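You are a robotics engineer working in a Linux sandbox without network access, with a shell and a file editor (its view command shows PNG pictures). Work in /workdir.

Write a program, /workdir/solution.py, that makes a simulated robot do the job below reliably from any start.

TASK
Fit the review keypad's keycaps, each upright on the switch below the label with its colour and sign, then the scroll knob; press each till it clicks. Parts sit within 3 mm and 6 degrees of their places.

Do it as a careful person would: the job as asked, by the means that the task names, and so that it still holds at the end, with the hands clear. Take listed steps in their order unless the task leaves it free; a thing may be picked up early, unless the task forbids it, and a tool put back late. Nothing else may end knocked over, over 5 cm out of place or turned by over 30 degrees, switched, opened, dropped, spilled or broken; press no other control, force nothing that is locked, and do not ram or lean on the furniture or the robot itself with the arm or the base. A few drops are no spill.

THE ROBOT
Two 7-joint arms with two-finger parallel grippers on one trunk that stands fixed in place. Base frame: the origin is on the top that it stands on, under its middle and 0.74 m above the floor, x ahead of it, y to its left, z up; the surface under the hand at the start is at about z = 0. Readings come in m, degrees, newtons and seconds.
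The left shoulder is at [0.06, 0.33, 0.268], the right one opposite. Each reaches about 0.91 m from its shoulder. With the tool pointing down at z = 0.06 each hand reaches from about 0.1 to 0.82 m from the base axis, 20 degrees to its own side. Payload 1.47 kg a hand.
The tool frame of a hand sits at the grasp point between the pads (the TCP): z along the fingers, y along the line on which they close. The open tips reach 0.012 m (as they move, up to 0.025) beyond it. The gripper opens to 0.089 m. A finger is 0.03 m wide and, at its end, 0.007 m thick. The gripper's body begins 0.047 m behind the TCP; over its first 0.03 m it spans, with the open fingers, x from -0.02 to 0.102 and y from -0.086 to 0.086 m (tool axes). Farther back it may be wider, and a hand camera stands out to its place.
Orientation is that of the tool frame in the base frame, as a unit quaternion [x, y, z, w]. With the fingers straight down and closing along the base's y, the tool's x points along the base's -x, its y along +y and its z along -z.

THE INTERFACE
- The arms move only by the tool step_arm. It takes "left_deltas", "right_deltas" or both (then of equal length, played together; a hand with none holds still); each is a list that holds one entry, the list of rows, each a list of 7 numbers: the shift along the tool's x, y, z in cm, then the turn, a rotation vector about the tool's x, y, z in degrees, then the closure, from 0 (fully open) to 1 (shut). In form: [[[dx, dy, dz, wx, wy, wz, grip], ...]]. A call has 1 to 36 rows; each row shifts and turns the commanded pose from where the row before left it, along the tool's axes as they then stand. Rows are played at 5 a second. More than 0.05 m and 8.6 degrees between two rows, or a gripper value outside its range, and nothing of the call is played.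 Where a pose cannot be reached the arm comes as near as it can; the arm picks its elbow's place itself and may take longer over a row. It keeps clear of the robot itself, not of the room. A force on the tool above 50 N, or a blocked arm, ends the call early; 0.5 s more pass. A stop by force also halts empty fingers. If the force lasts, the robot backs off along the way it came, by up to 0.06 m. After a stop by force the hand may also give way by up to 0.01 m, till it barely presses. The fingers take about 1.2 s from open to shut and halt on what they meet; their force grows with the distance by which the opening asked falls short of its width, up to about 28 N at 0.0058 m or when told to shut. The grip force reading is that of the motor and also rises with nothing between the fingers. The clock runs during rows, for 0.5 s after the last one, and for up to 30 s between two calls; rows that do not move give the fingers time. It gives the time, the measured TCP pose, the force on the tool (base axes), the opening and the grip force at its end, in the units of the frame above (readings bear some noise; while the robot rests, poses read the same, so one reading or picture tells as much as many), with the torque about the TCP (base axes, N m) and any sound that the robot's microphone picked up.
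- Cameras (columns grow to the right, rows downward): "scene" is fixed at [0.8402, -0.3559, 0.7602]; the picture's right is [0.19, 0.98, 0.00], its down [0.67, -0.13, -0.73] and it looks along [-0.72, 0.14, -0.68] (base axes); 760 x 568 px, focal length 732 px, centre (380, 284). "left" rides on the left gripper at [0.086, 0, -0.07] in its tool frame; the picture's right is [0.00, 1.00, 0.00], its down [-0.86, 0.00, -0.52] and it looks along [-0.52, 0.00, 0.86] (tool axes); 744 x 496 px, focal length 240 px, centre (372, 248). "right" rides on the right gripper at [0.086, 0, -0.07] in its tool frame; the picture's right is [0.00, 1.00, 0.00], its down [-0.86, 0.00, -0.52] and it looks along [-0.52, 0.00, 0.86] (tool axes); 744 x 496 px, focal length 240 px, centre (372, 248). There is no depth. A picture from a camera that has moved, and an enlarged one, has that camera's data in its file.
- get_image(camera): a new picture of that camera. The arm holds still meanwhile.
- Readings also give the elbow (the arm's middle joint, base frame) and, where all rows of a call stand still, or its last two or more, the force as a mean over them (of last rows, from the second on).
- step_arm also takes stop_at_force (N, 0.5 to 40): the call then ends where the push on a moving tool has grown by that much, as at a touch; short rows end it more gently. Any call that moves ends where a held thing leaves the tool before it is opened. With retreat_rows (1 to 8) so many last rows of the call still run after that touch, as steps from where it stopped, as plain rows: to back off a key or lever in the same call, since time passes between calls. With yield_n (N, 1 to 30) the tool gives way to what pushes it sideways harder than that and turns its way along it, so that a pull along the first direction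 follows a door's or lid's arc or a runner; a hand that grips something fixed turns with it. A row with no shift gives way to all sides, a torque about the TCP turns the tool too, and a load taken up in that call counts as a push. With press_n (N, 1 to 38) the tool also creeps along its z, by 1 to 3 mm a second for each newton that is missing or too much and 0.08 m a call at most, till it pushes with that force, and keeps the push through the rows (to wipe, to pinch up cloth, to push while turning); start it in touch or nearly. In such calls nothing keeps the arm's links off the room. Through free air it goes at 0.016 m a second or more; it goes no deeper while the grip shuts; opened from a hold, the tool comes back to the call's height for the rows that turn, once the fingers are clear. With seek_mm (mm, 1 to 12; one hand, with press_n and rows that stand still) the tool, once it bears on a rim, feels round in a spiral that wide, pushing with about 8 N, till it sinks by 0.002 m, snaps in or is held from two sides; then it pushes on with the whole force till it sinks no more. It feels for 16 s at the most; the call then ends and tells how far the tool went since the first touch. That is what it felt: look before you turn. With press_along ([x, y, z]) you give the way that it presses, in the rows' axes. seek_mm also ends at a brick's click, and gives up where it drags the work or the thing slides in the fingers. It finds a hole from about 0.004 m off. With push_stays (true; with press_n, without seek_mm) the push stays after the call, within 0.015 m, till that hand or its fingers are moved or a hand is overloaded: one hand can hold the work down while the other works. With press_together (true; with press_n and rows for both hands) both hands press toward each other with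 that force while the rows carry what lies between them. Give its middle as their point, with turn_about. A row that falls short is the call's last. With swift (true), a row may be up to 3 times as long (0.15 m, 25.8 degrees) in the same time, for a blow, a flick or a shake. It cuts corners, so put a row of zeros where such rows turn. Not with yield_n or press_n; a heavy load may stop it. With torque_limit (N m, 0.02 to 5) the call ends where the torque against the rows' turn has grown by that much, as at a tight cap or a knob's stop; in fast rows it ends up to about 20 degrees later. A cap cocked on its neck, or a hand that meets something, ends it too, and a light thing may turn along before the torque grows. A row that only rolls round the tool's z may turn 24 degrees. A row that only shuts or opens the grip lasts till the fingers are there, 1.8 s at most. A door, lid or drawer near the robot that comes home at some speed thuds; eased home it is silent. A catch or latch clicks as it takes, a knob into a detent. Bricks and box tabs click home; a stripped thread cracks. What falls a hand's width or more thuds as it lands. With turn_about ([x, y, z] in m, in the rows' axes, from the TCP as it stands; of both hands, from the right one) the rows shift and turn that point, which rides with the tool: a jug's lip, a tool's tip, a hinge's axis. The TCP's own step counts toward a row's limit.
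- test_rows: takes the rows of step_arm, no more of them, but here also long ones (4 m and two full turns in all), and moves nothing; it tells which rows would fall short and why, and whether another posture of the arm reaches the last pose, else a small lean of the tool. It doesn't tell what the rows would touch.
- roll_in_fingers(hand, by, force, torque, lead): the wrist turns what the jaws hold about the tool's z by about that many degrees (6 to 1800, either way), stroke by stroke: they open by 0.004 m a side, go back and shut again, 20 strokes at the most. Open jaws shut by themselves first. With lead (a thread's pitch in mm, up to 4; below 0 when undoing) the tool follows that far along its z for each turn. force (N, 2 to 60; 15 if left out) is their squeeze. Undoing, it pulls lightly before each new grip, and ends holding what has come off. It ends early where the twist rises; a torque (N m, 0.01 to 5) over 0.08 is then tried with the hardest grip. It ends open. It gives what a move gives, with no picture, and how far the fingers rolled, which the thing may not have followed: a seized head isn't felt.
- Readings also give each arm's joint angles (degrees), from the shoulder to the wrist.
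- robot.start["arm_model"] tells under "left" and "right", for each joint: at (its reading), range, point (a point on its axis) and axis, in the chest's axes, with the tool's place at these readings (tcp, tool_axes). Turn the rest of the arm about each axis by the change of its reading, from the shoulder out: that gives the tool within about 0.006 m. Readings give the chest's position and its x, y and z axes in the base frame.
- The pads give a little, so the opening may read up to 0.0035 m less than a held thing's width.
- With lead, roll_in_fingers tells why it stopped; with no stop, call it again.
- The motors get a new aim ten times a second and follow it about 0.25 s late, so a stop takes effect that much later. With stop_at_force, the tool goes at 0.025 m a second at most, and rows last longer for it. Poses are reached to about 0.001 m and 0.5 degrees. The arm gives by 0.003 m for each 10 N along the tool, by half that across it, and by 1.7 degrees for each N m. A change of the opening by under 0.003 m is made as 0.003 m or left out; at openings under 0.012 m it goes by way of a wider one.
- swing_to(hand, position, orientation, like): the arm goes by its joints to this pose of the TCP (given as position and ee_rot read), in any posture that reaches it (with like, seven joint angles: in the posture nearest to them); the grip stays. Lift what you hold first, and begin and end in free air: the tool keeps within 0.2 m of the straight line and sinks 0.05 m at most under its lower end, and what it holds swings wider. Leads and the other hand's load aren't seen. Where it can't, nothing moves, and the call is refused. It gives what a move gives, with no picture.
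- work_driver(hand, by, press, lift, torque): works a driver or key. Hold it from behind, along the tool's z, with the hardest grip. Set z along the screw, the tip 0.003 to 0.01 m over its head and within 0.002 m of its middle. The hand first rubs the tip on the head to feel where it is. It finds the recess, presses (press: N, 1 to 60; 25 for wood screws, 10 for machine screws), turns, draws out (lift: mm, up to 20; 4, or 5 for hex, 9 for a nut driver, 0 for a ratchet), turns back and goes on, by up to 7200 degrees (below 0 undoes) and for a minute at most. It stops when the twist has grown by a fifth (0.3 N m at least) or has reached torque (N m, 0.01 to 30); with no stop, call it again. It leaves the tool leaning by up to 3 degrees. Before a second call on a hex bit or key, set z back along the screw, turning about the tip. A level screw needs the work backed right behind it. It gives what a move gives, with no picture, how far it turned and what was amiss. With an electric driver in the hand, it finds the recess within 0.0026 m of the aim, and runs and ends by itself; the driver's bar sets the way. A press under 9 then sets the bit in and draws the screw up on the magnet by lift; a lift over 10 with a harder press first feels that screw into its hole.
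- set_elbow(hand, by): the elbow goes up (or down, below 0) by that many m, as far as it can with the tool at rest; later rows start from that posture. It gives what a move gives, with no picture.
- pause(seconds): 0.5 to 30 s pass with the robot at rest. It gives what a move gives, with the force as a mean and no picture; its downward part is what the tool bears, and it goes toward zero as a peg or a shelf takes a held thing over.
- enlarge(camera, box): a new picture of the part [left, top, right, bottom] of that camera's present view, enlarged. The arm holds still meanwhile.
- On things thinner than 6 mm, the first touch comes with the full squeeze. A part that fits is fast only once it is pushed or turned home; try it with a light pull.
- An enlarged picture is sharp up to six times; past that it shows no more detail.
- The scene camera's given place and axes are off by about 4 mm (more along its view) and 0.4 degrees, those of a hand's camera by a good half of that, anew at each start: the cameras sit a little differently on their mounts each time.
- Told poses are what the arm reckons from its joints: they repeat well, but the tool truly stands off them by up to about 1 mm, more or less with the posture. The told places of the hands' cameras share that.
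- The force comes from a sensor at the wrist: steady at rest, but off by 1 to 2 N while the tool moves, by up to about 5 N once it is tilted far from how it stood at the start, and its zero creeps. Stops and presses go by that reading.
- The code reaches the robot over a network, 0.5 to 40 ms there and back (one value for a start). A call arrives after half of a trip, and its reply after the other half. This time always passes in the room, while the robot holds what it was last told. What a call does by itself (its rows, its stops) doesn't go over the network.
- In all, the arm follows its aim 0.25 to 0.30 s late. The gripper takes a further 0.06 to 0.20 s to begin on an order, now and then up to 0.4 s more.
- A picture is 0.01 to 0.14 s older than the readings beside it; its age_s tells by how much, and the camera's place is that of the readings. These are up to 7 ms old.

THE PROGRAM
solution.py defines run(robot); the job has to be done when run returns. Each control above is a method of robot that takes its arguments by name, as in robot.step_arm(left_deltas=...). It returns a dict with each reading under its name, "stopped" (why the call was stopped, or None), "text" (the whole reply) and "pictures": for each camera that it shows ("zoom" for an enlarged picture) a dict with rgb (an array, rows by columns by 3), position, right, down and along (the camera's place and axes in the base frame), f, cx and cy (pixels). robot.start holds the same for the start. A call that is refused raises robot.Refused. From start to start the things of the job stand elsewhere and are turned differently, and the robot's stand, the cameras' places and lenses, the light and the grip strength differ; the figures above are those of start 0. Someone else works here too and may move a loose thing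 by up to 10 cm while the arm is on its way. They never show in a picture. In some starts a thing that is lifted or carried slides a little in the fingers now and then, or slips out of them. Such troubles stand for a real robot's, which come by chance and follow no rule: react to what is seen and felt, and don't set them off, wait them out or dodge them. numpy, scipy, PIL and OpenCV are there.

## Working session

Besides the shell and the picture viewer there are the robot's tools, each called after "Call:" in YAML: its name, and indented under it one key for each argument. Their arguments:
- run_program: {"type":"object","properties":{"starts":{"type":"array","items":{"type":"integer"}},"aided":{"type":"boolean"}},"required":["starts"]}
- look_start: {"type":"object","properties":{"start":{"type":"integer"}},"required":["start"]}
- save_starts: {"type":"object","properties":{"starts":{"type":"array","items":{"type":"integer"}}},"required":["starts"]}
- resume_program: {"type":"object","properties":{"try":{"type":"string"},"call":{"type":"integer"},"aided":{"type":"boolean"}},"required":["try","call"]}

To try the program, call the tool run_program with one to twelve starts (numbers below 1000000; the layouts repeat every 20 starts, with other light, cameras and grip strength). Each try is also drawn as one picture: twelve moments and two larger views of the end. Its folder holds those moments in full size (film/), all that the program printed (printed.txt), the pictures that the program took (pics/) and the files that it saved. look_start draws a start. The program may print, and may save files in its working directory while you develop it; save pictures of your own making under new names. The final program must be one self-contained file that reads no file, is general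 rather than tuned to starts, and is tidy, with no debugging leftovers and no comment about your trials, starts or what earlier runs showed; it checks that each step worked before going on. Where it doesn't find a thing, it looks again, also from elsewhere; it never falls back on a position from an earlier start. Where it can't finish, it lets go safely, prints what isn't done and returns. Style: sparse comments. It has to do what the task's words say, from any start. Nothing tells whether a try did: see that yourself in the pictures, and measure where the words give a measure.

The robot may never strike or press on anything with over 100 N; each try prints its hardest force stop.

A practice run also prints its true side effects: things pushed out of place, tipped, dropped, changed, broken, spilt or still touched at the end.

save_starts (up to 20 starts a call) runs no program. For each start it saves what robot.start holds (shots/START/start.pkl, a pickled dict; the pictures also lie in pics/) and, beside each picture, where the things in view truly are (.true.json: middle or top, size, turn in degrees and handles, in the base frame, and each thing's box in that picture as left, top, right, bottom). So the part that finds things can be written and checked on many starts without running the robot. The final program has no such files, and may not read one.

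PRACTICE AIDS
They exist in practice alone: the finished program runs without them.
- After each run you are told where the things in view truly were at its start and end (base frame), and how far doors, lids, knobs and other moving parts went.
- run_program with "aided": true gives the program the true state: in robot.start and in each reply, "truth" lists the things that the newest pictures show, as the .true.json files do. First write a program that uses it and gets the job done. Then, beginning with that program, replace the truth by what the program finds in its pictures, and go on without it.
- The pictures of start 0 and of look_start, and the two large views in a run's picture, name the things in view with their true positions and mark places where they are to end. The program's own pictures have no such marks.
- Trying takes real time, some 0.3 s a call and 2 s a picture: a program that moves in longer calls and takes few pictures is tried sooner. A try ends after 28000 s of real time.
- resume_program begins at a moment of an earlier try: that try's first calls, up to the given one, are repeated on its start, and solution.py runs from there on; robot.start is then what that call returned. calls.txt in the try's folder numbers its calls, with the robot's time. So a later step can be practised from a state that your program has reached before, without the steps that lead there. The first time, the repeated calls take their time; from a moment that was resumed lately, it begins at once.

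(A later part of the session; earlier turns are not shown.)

```bash
cd /workdir; cat dev/base.py; cat dev/lib.py; cat dev/vis.py; cat solution.py | head -150
```

```text
import numpy as np, cv2, pickle, time
from scipy.spatial.transform import Rotation as Rot

def down(yaw):
    """tool pointing down; yaw = direction of tool x in base (deg)"""
    c,s=np.cos(np.radians(yaw)),np.sin(np.radians(yaw))
    return np.array([[c,s,0],[s,-c,0],[0,0,-1.]])

class Arm:
    def __init__(s,robot,side):
        s.r=robot; s.side=side; s.last=robot.start; s.grip=0.0
        s.p,s.R=s.meas()
    def meas(s):
        return np.array(s.last[s.side+'_position']),Rot.from_quat(s.last[s.side+'_ee_rot']).as_matrix()
    def rows(s,p,R,grip,step=0.04,ang=8,n=None):
        rv=Rot.from_matrix(s.R.T@R).as_rotvec()
        if n is None: n=max(1,int(np.ceil(max(np.linalg.norm(p-s.p)/step,np.degrees(np.linalg.norm(rv))/ang))))
        out=[];Rc=s.R.copy()
        for i in range(n):
            d=Rc.T@((p-s.p)/n)
            out.append([*(d*100),*np.degrees(rv/n),grip]); Rc=Rc@Rot.from_rotvec(rv/n).as_matrix()
        return [[float(v) for v in r] for r in out]
    def go(s,p=None,R=None,grip=None,step=0.04,ang=8,n=None,hold=0,show=True,**kw):
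        p=s.p if p is None else np.array(p,float); R=s.R if R is None else R
        if grip is not None: s.grip=grip
        rows=s.rows(p,R,s.grip,step,ang,n)+[[0,0,0,0,0,0,s.grip]]*hold
        for i in range(0,len(rows),36):
            s.last=s.r.step_arm(**{s.side+'_deltas':[rows[i:i+36]]},**kw)
        s.p,s.R=p.copy(),R.copy()
        if show: s.show(p)
        return s.last
    def show(s,p=None):
        L=s.last;k=s.side
        print('t',L['clock'],'cmd',None if p is None else np.round(p,4),'pos',L[k+'_position'],'q',L[k+'_ee_rot'],'F',L[k+'_wrist_force'],'T',L[k+'_ft_torque'],'open',L[k+'_opening'],L[k+'_finger_force'],'J',L[k+'_joint angles'],'stop',L['stopped'],'pics',list(L.get('pictures',{})))
import numpy as np, cv2, pickle, time
from scipy.spatial.transform import Rotation as Rot

def down(yaw):
    """tool pointing down; yaw = direction of tool x in base (deg)"""
    c,s=np.cos(np.radians(yaw)),np.sin(np.radians(yaw))
    return np.array([[c,s,0],[s,-c,0],[0,0,-1.]])

class Arm:
    def __init__(s,robot,side):
        s.r=robot; s.side=side; s.last=robot.start; s.grip=0.0
        s.p,s.R=s.meas()
    def meas(s):
        return np.array(s.last[s.side+'_position']),Rot.from_quat(s.last[s.side+'_ee_rot']).as_matrix()
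    def rows(s,p,R,grip,step=0.04,ang=8,n=None):
        rv=Rot.from_matrix(s.R.T@R).as_rotvec()
        if n is None: n=max(1,int(np.ceil(max(np.linalg.norm(p-s.p)/step,np.degrees(np.linalg.norm(rv))/ang))))
        out=[];Rc=s.R.copy()
        for i in range(n):
            d=Rc.T@((p-s.p)/n)
            out.append([*(d*100),*np.degrees(rv/n),grip]); Rc=Rc@Rot.from_rotvec(rv/n).as_matrix()
        return [[float(v) for v in r] for r in out]
    def go(s,p=None,R=None,grip=None,step=0.04,ang=8,n=None,hold=0,show=True,**kw):
        p=s.p if p is None else np.array(p,float); R=s.R if R is None else R
        if grip is not None: s.grip=grip
        rows=s.rows(p,R,s.grip,step,ang,n)+[[0,0,0,0,0,0,s.grip]]*hold
        for i in range(0,len(rows),36):
            s.last=s.r.step_arm(**{s.side+'_deltas':[rows[i:i+36]]},**kw)
        s.p,s.R=p.copy(),R.copy()
        if show: s.show(p)
        return s.last
    def show(s,p=None):
        L=s.last;k=s.side
        print('t',L['clock'],'cmd',None if p is None else np.round(p,4),'pos',L[k+'_position'],'q',L[k+'_ee_rot'],'F',L[k+'_wrist_force'],'T',L[k+'_ft_torque'],'open',L[k+'_opening'],L[k+'_finger_force'],'J',L[k+'_joint angles'],'stop',L['stopped'],'pics',list(L.get('pictures',{})))
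from scipy.optimize import least_squares
from scipy.ndimage import map_coordinates,gaussian_filter
np.set_printoptions(precision=4,suppress=True,linewidth=170)
def proj(pic,P):
    d=np.asarray(P)-pic['position'];z=d@pic['along']
    return np.stack([pic['cx']+pic['f']*(d@pic['right'])/z,pic['cy']+pic['f']*(d@pic['down'])/z],-1)
SW=[(-72+28*i,38) for i in range(5)]+[(-63+47*i,-4) for i in range(3)]+[(-72+28*i,-46) for i in (0,1,3,4)]
LABS=[(x,y+20.5,40 if y==-4 else 22,15) for x,y in SW]
NAMES='one-star two-star three-star four-star five-star remove report reply up down undo done'.split()
def samples(labs):
    P=[];N=[]
    for k,(x,y,w,h) in enumerate(labs):
        for e,(nx,ny) in enumerate([(1,0),(-1,0),(0,1),(0,-1)]):
            for t in np.linspace(-.8,.8,9):
                P.append([x+nx*w/2+abs(ny)*t*w/2,y+ny*h/2+abs(nx)*t*h/2,0]);N.append([nx,ny,0])
    return np.array(P)/1000,np.array(N,float)
def world(P,x): return Rot.from_rotvec([x[3],x[4],0]).apply(Rot.from_rotvec([0,0,x[5]]).apply(P))+x[:3]
def measure(pic,x,P,N,rng):
    ts=np.linspace(-rng,rng,61)
    uv=proj(pic,world((P[:,None]+ts[None,:,None]*N[:,None]).reshape(-1,3),x)).reshape(len(P),-1,2)
    im=gaussian_filter(pic['rgb'].max(2).astype(float),0.8)
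    v=map_coordinates(im,[uv[...,1]-.5,uv[...,0]-.5],order=1,cval=np.nan)
    g=-np.gradient(v,axis=1);ok=np.isfinite(g).all(1);g=np.nan_to_num(g)
    w=np.maximum(g-g.max(1,keepdims=True)*.5,0);ok&=(v[:,0]-v[:,-1]>30)
    t=(w*ts).sum(1)/(w.sum(1)+1e-9)
    return proj(pic,world(P+t[:,None]*N,x)),ok
def back(pic,x,uv):
    R=(Rot.from_rotvec([x[3],x[4],0])*Rot.from_rotvec([0,0,x[5]])).as_matrix()
    d=(pic['along']+((uv[:,:1]-pic['cx'])*pic['right']+(uv[:,1:]-pic['cy'])*pic['down'])/pic['f'])@R
    o=(pic['position']-x[:3])@R
    return o+d*(-o[2]/d[:,2:])
def fit(pic,x,labs,sig,rngs=(0.004,0.003,0.002,0.001,0.0008)):
    P,N=samples(labs);x0=np.r_[x,0];x=x0.copy()
    for rng in rngs:
        uv,ok=measure(pic,x,P,N,rng)
        r=least_squares(lambda x:np.r_[(((back(pic,x,uv[ok])-P[ok])*N[ok]).sum(1)-x[6])*1000,(x-x0)/np.array(sig)*0.1],x,loss='cauchy' if rng<0.0025 else 'soft_l1',f_scale=0.1+rng*50,x_scale=[1e-3]*3+[1e-2]*3+[1e-3]);x=r.x
    return x,ok.sum(),np.median(abs(r.fun))
def zoom(robot,A,P,w):
    p,R=A.meas();c=p+R@[0.086,0,-0.07]
    pic=dict(position=c,right=R@[0,1,0],down=R@[-0.857,0,-0.516],along=R@[-0.516,0,0.857],f=239.7,cx=372,cy=248)
    u,v=proj(pic,P);z=(P-c)@pic['along']
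    k=int(np.clip(w*239.7/z/3,42,248))
    l=int(np.clip(u-1.5*k,0,744-3*k));t=int(np.clip(v-k,0,496-2*k))
    return robot.enlarge(camera='right',box=[l,t,l+3*k,t+2*k])['pictures']['zoom']
import numpy as np,cv2,pickle
def proj(pic,P):
    d=np.asarray(P)-pic['position'];z=d@pic['along']
    return np.stack([pic['cx']+pic['f']*(d@pic['right'])/z,pic['cy']+pic['f']*(d@pic['down'])/z],-1)
def rect(pic,c,yaw,w,h,res):
    a=np.radians(yaw);ex=np.array([np.cos(a),np.sin(a),0]);ey=np.array([-np.sin(a),np.cos(a),0])
    u=(np.arange(int(w/res))+.5)*res-w/2;v=h/2-(np.arange(int(h/res))+.5)*res
    P=np.asarray(c)+u[None,:,None]*ex+v[:,None,None]*ey
    uv=(proj(pic,P)-0.5).astype(np.float32)
    return cv2.remap(pic['rgb'],uv[...,0],uv[...,1],cv2.INTER_CUBIC)
def save(n,im): cv2.imwrite(n,im[...,::-1] if im.ndim==3 else im)
import numpy as np, cv2, pickle, time
from scipy.spatial.transform import Rotation as Rot

def down(yaw):
    """tool pointing down; yaw = direction of tool x in base (deg)"""
    c,s=np.cos(np.radians(yaw)),np.sin(np.radians(yaw))
    return np.array([[c,s,0],[s,-c,0],[0,0,-1.]])

class Arm:
    def __init__(s,robot,side):
        s.r=robot; s.side=side; s.last=robot.start; s.grip=0.0
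        s.p,s.R=s.meas()
    def meas(s):
        return np.array(s.last[s.side+'_position']),Rot.from_quat(s.last[s.side+'_ee_rot']).as_matrix()
    def rows(s,p,R,grip,step=0.04,ang=8,n=None):
        rv=Rot.from_matrix(s.R.T@R).as_rotvec()
        if n is None: n=max(1,int(np.ceil(max(np.linalg.norm(p-s.p)/step,np.degrees(np.linalg.norm(rv))/ang))))
        out=[];Rc=s.R.copy()
        for i in range(n):
            d=Rc.T@((p-s.p)/n)
            out.append([*(d*100),*np.degrees(rv/n),grip]); Rc=Rc@Rot.from_rotvec(rv/n).as_matrix()
        return [[float(v) for v in r] for r in out]
    def go(s,p=None,R=None,grip=None,step=0.04,ang=8,n=None,hold=0,show=True,**kw):
        p=s.p if p is None else np.array(p,float); R=s.R if R is None else R
        if grip is not None: s.grip=grip
        rows=s.rows(p,R,s.grip,step,ang,n)+[[0,0,0,0,0,0,s.grip]]*hold
        for i in range(0,len(rows),36):
            s.last=s.r.step_arm(**{s.side+'_deltas':[rows[i:i+36]]},**kw)
        s.p,s.R=p.copy(),R.copy()
        if show: s.show(p)
        return s.last
    def show(s,p=None):
        L=s.last;k=s.side
        print('t',L['clock'],'cmd',None if p is None else np.round(p,4),'pos',L[k+'_position'],'q',L[k+'_ee_rot'],'F',L[k+'_wrist_force'],'T',L[k+'_ft_torque'],'open',L[k+'_opening'],L[k+'_finger_force'],'J',L[k+'_joint angles'],'stop',L['stopped'],'pics',list(L.get('pictures',{})))
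from scipy.optimize import least_squares
from scipy.ndimage import map_coordinates,gaussian_filter
np.set_printoptions(precision=4,suppress=True,linewidth=170)
def proj(pic,P):
    d=np.asarray(P)-pic['position'];z=d@pic['along']
    return np.stack([pic['cx']+pic['f']*(d@pic['right'])/z,pic['cy']+pic['f']*(d@pic['down'])/z],-1)
SW=[(-72+28*i,38) for i in range(5)]+[(-63+47*i,-4) for i in range(3)]+[(-72+28*i,-46) for i in (0,1,3,4)]
LABS=[(x,y+20.5,40 if y==-4 else 22,15) for x,y in SW]
NAMES='one-star two-star three-star four-star five-star remove report reply up down undo done'.split()
def samples(labs):
    P=[];N=[]
    for k,(x,y,w,h) in enumerate(labs):
        for e,(nx,ny) in enumerate([(1,0),(-1,0),(0,1),(0,-1)]):
            for t in np.linspace(-.8,.8,9):
                P.append([x+nx*w/2+abs(ny)*t*w/2,y+ny*h/2+abs(nx)*t*h/2,0]);N.append([nx,ny,0])
    return np.array(P)/1000,np.array(N,float)
def world(P,x): return Rot.from_rotvec([x[3],x[4],0]).apply(Rot.from_rotvec([0,0,x[5]]).apply(P))+x[:3]
def measure(pic,x,P,N,rng):
    ts=np.linspace(-rng,rng,61)
    uv=proj(pic,world((P[:,None]+ts[None,:,None]*N[:,None]).reshape(-1,3),x)).reshape(len(P),-1,2)
    im=gaussian_filter(pic['rgb'].max(2).astype(float),0.8)
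    v=map_coordinates(im,[uv[...,1]-.5,uv[...,0]-.5],order=1,cval=np.nan)
    g=-np.gradient(v,axis=1);ok=np.isfinite(g).all(1);g=np.nan_to_num(g)
    w=np.maximum(g-g.max(1,keepdims=True)*.5,0);ok&=(v[:,0]-v[:,-1]>30)
    t=(w*ts).sum(1)/(w.sum(1)+1e-9)
    return proj(pic,world(P+t[:,None]*N,x)),ok
def back(pic,x,uv):
    R=(Rot.from_rotvec([x[3],x[4],0])*Rot.from_rotvec([0,0,x[5]])).as_matrix()
    d=(pic['along']+((uv[:,:1]-pic['cx'])*pic['right']+(uv[:,1:]-pic['cy'])*pic['down'])/pic['f'])@R
    o=(pic['position']-x[:3])@R
    return o+d*(-o[2]/d[:,2:])
def fit(pic,x,labs,sig,rngs=(0.004,0.003,0.002,0.001,0.0008)):
    P,N=samples(labs);x0=np.r_[x,0];x=x0.copy()
    for rng in rngs:
        uv,ok=measure(pic,x,P,N,rng)
        r=least_squares(lambda x:np.r_[(((back(pic,x,uv[ok])-P[ok])*N[ok]).sum(1)-x[6])*1000,(x-x0)/np.array(sig)*0.1],x,loss='cauchy' if rng<0.0025 else 'soft_l1',f_scale=0.1+rng*50,x_scale=[1e-3]*3+[1e-2]*3+[1e-3]);x=r.x
    return x,ok.sum(),np.median(abs(r.fun))
def zoom(robot,A,P,w):
    p,R=A.meas();c=p+R@[0.086,0,-0.07]
    pic=dict(position=c,right=R@[0,1,0],down=R@[-0.857,0,-0.516],along=R@[-0.516,0,0.857],f=239.7,cx=372,cy=248)
    u,v=proj(pic,P);z=(P-c)@pic['along']
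    k=int(np.clip(w*239.7/z/3,42,248))
    l=int(np.clip(u-1.5*k,0,744-3*k));t=int(np.clip(v-k,0,496-2*k))
    return robot.enlarge(camera='right',box=[l,t,l+3*k,t+2*k])['pictures']['zoom']

def run(robot):
    robot.start=robot.pause(seconds=0.5)
    A=Arm(robot,'right');A.grip=1.0
    A.p=np.array([0.3918,-0.0044,0.068]);A.R=down(-6)
    c=np.array([0.3935,-0.0050,0.062])+A.R@[-0.0006,0.00015,0]
    def brief(tag):
        L=A.last;p,R=A.meas()
        print(tag,'t',L['clock'],'d',np.round(A.R.T@(p-c)*1000,1)[:2],'z',p[2],'rot',np.round(Rot.from_matrix(A.R.T@R).as_rotvec(degrees=True),1),'Ft',np.round(A.R.T@L['right_wrist_force'],1),L['right_opening'],L['stopped'],L.get('heard'))
    def press(n,rows=5,**kw):
        if isinstance(rows,int): rows=[[0,0,0,0,0,0,A.grip]]*rows
        A.last=robot.step_arm(right_deltas=[rows],press_n=n,**kw);brief('   press %s %s'%(n,kw))
    def back():
        p,R=A.meas();R0=A.R
        A.p,A.R=p,R
        A.go(np.r_[p[:2],0.064],show=False,hold=1);A.R=R0;brief('   up');A.p,A.R=A.meas()[0],R0
    for off,kw in [((0.9,0),{}),((0.9,0),dict(yield_n=1)),((0,-0.9),dict(yield_n=1)),((-0.9,0.5),dict(yield_n=1.5))]:
        A.go(c+A.R@[off[0]/1000,off[1]/1000,0.002],show=False,hold=2);brief('above')
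        try:
            press(5,8,**kw);press(9,8,**kw)
        except robot.Refused as e: print(e)
        A.last=robot.pause(seconds=0.5);brief('   pause')
        if off!=(-0.9,0.5): back()
    A.p=A.meas()[0]
    A.go(grip=0.68,show=False,hold=1);brief('open')
    robot.get_image(camera='right')
    A.go(A.p+[0,0,0.016],show=False,hold=1);brief('up')
    A.go(grip=1.0,show=False,hold=1);brief('shut')
    for n in (5,10,14,18,22,26,30):
        press(n,yield_n=2)
        if A.last.get('heard'): break
    zoom(robot,A,A.p-[0,0,0.02],0.08)
    back()
```

View /workdir/dev/k0.png

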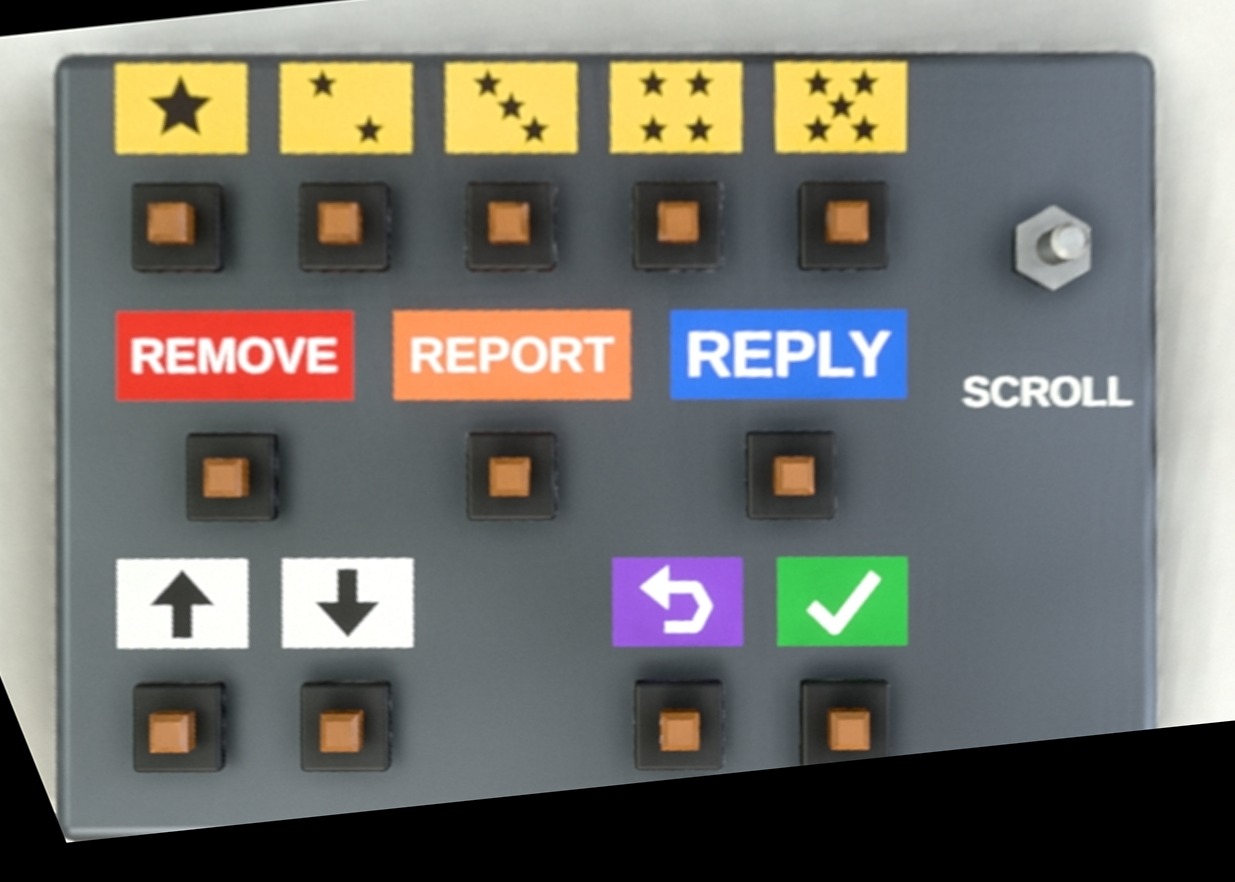

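View /workdir/dev/c0.png

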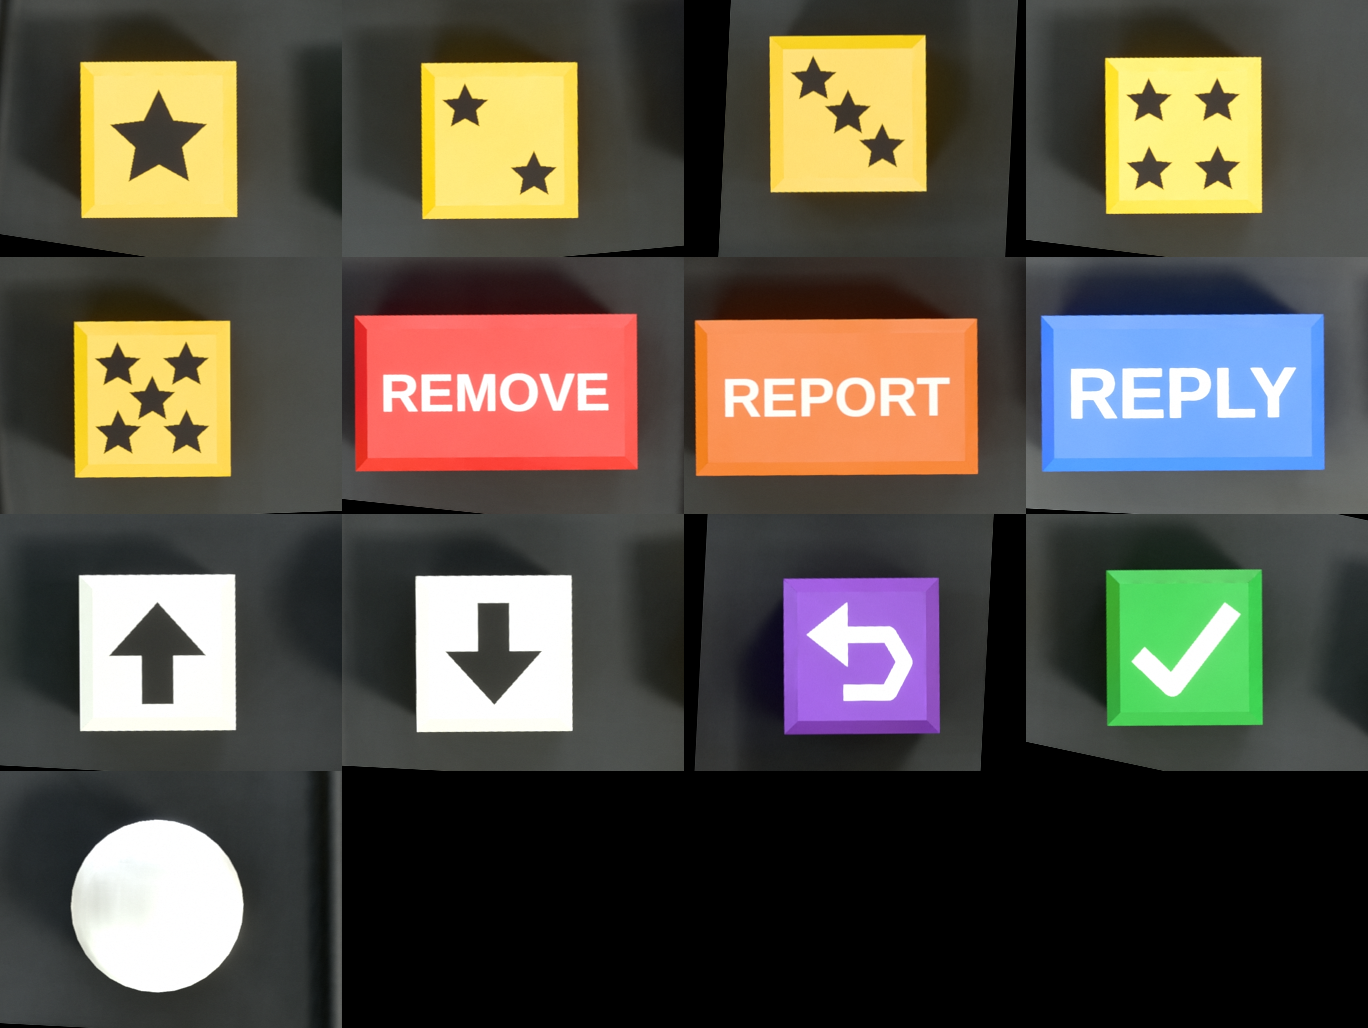

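View /workdir/start0/pics/000_scene.png

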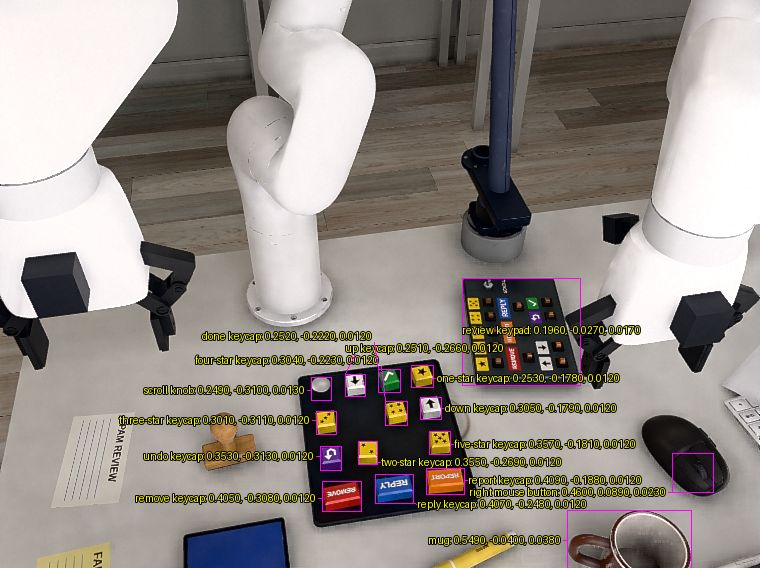

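```bash
cd /workdir; cat dev/plan.py; ls shots/0 shots/0/pics; python -c "
import json,glob
f=glob.glob('shots/0/pics/*scene*.true.json')[0]
d=json.load(open(f))
print(type(d)); 
for t in (d if isinstance(d,list) else d.get('things',d)): print(t)
" | cut -c1-400
```

```text
import pickle,json,time
exec(open('/workdir/src/10_base.py').read());exec(open('/workdir/src/20_chain.py').read())
np.set_printoptions(precision=0,suppress=True,linewidth=170)
NAMES='one-star two-star three-star four-star five-star remove report reply up down undo done'.split()
import sys
for s in map(int,sys.argv[1:]):
    d=pickle.load(open(f'/workdir/shots/{s}/start.pkl','rb'));c=Chain(d)
    T={t['name'].split()[0]:t for t in json.load(open(f'/workdir/shots/{s}/pics/000_scene.true.json'))['things'] if 'tray' not in t['name']}
    pad=shift(*T['review']['centre'][:2],0.02)@turn('z',T['review']['yaw'])
    q=np.array([d['right_joint angles']]);print('start',s)
    for n in sorted(NAMES,key=lambda n:-np.hypot(T[n]['centre'][0]-.06,T[n]['centre'][1]+.33)):
        t=T[n];x,y,w=SWITCHES[NAMES.index(n)];best=None;t0=time.time()
        for tn in (0,180):
            G=turn('z',tn)@shift(z=0.014)@turn('x',180)
            A=shift(*t['centre'][:2],0.02)@turn('z',t['yaw'])@G;B=pad@shift(x*MM,y*MM,0.02)@G
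            qa,qb=c.solve(A),c.solve(B)
            if not len(qa) or not len(qb): continue
            C=(c.strain(qa)+0.5*c.effort(q,qa)[0])[:,None]+c.strain(qb)[None]+c.effort(qa,qb)
            i,j=np.unravel_index(C.argmin(),C.shape)
            if best is None or C.min()<best[0]: best=(C.min(),qa[i],qb[j],A,B,len(qa),len(qb))
        cost,qa,qb,A,B,na,nb=best
        ha=c.solve(at_height(A,0.09),[qa])[0];hb=c.solve(at_height(B,0.09),[qb])[0]
        print('%-10s %5.1f'%(n,cost),qa,qb,'to %.3f %.3f'%c.sag(q[0],ha),'carry %.3f %.3f'%c.sag(ha,hb),na,nb,'%.1fs'%(time.time()-t0))
        q=hb[None]
shots/0:
pics
start.pkl

shots/0/pics:
000_left.json
000_left.png
000_left.true.json
000_right.json
000_right.png
000_right.true.json
000_scene.json
000_scene.png
000_scene.true.json
<class 'dict'>
{'name': 'review keypad', 'centre': [0.196, -0.027, 0.017], 'size': [0.19, 0.136, 0.034], 'yaw': 169.0, 'tilt': 0, 'foot_top_z': [0.0, 0.034], 'box': [462, 278, 580, 385]}
{'name': 'one-star keycap', 'centre': [0.253, -0.178, 0.012], 'size': [0.022, 0.022, 0.016], 'yaw': -86.0, 'tilt': 0, 'foot_top_z': [0.004, 0.02], 'box': [411, 365, 433, 387]}
{'name': 'two-star keycap', 'centre': [0.355, -0.269, 0.012], 'size': [0.022, 0.022, 0.016], 'yaw': -100.0, 'tilt': 0, 'foot_top_z': [0.004, 0.02], 'box': [358, 441, 377, 464]}
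{'name': 'three-star keycap', 'centre': [0.301, -0.311, 0.012], 'size': [0.022, 0.022, 0.016], 'yaw': -2.0, 'tilt': 0, 'foot_top_z': [0.004, 0.02], 'box': [316, 411, 336, 434]}
{'name': 'four-star keycap', 'centre': [0.304, -0.223, 0.012], 'size': [0.022, 0.022, 0.016], 'yaw': -88.0, 'tilt': 0, 'foot_top_z': [0.004, 0.02], 'box': [385, 401, 407, 425]}
{'name': 'five-star keycap', 'centre': [0.357, -0.181, 0.012], 'size': [0.022, 0.022, 0.016], 'yaw': -97.0, 'tilt': 0, 'foot_top_z': [0.004, 0.02], 'box': [429, 431, 450, 454]}
{'name': 'remove keycap', 'centre': [0.405, -0.308, 0.012], 'size': [0.04, 0.022, 0.016], 'yaw': -89.0, 'tilt': 0, 'foot_top_z': [0.004, 0.02], 'box': [322, 481, 361, 511]}
{'name': 'report keycap', 'centre': [0.409, -0.188, 0.012], 'size': [0.04, 0.022, 0.016], 'yaw': -96.0, 'tilt': 0, 'foot_top_z': [0.004, 0.02], 'box': [426, 468, 464, 494]}
{'name': 'reply keycap', 'centre': [0.407, -0.248, 0.012], 'size': [0.04, 0.022, 0.016], 'yaw': -92.0, 'tilt': 0, 'foot_top_z': [0.004, 0.02], 'box': [375, 474, 413, 503]}
{'name': 'up keycap', 'centre': [0.251, -0.266, 0.012], 'size': [0.022, 0.022, 0.016], 'yaw': -92.0, 'tilt': 0, 'foot_top_z': [0.004, 0.02], 'box': [345, 374, 365, 396]}
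{'name': 'down keycap', 'centre': [0.305, -0.179, 0.012], 'size': [0.022, 0.022, 0.016], 'yaw': -92.0, 'tilt': 0, 'foot_top_z': [0.004, 0.02], 'box': [420, 397, 441, 419]}
{'name': 'undo keycap', 'centre': [0.353, -0.313, 0.012], 'size': [0.022, 0.022, 0.016], 'yaw': 178.0, 'tilt': 0, 'foot_top_z': [0.004, 0.02], 'box': [320, 446, 341, 470]}
{'name': 'done keycap', 'centre': [0.252, -0.222, 0.012], 'size': [0.022, 0.022, 0.016], 'yaw': -83.0, 'tilt': 0, 'foot_top_z': [0.004, 0.02], 'box': [378, 369, 400, 392]}
{'name': 'scroll knob', 'centre': [0.249, -0.31, 0.013], 'size': [0.024, 0.024, 0.018], 'yaw': -92.0, 'tilt': 0, 'foot_top_z': [0.004, 0.022], 'box': [311, 377, 331, 400]}
{'name': 'mug', 'centre': [0.549, -0.04, 0.038], 'size': [0.113, 0.074, 0.077], 'yaw': -115.0, 'tilt': 0, 'foot_top_z': [0.0, 0.077], 'handles': [[0.528, -0.084, 0.044]], 'box': [567, 510, 691, 568]}
{'name': 'right mouse button', 'centre': [0.46, 0.089, 0.023], 'handles': [[0.467, 0.089, 0.024]], 'moves': 'slides', 'axis': [0.0, 0.0, -1.0], 'now': -0.0, 'shut_open': [0.0, 0.001], 'box': [672, 453, 713, 492]}
```

```bash
cd /workdir; python -c "
import pickle,cv2,numpy as np
L=pickle.load(open('runs/008_start7/log.pkl','rb'))
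print({k:(v['rgb'].shape,round(v['f'])) if isinstance(v,dict) else type(v) for k,v in L.items()})
ims=[L[k]['rgb'] for k in ('hover','lift','place','place_full','place_cap','grip')]
cv2.imwrite('dev/o.png',np.vstack([np.hstack(ims[i:i+2]) for i in (0,2,4)])[...,::-1])
L=pickle.load(open('runs/006_start7/log.pkl','rb'))
for l in L: print(l['tag'],[k for k in l],np.round(l['meas'][0],3))
"
```

```text
{'nadir': ((496, 744, 3), 1383), 'hover': ((496, 744, 3), 1189), 'hover_m': <class 'tuple'>, 'grip': ((496, 744, 3), 1416), 'grip_m': <class 'tuple'>, 'lift': ((496, 744, 3), 1416), 'lift_m': <class 'tuple'>, 'place': ((496, 744, 3), 716), 'place_m': <class 'tuple'>, 'place_full': ((496, 744, 3), 240), 'place_cap': ((496, 744, 3), 1416)}
kp ['tag', 'full', 'zoom', 'p', 'meas'] [0.348 0.047 0.201]
kp ['tag', 'full', 'zoom', 'p', 'meas'] [0.303 0.077 0.1  ]
kp ['tag', 'full', 'zoom', 'p', 'meas'] [0.393 0.077 0.1  ]
kp ['tag', 'full', 'zoom', 'p', 'meas'] [0.393 0.017 0.101]
kp ['tag', 'full', 'zoom', 'p', 'meas'] [0.303 0.018 0.101]
kp ['tag', 'full', 'zoom', 'p', 'meas'] [ 0.408 -0.052  0.101]
kp ['tag', 'full', 'zoom', 'p', 'meas'] [ 0.318 -0.032  0.1  ]
one-star keycap ['tag', 'full', 'zoom', 'p', 'meas'] [ 0.3   -0.185  0.08 ]
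two-star keycap ['tag', 'full', 'zoom', 'p', 'meas'] [ 0.407 -0.267  0.081]
three-star keycap ['tag', 'full', 'zoom', 'p', 'meas'] [ 0.357 -0.314  0.08 ]
four-star keycap ['tag', 'full', 'zoom', 'p', 'meas'] [ 0.352 -0.227  0.08 ]
five-star keycap ['tag', 'full', 'zoom', 'p', 'meas'] [ 0.403 -0.181  0.08 ]
remove keycap ['tag', 'full', 'zoom', 'p', 'meas'] [ 0.46  -0.302  0.08 ]
report keycap ['tag', 'full', 'zoom', 'p', 'meas'] [ 0.454 -0.184  0.08 ]
reply keycap ['tag', 'full', 'zoom', 'p', 'meas'] [ 0.457 -0.242  0.08 ]
up keycap ['tag', 'full', 'zoom', 'p', 'meas'] [ 0.303 -0.273  0.08 ]
down keycap ['tag', 'full', 'zoom', 'p', 'meas'] [ 0.35  -0.184  0.08 ]
undo keycap ['tag', 'full', 'zoom', 'p', 'meas'] [ 0.409 -0.311  0.079]
done keycap ['tag', 'full', 'zoom', 'p', 'meas'] [ 0.299 -0.229  0.08 ]
scroll knob ['tag', 'full', 'zoom', 'p', 'meas'] [ 0.304 -0.317  0.08 ]
```

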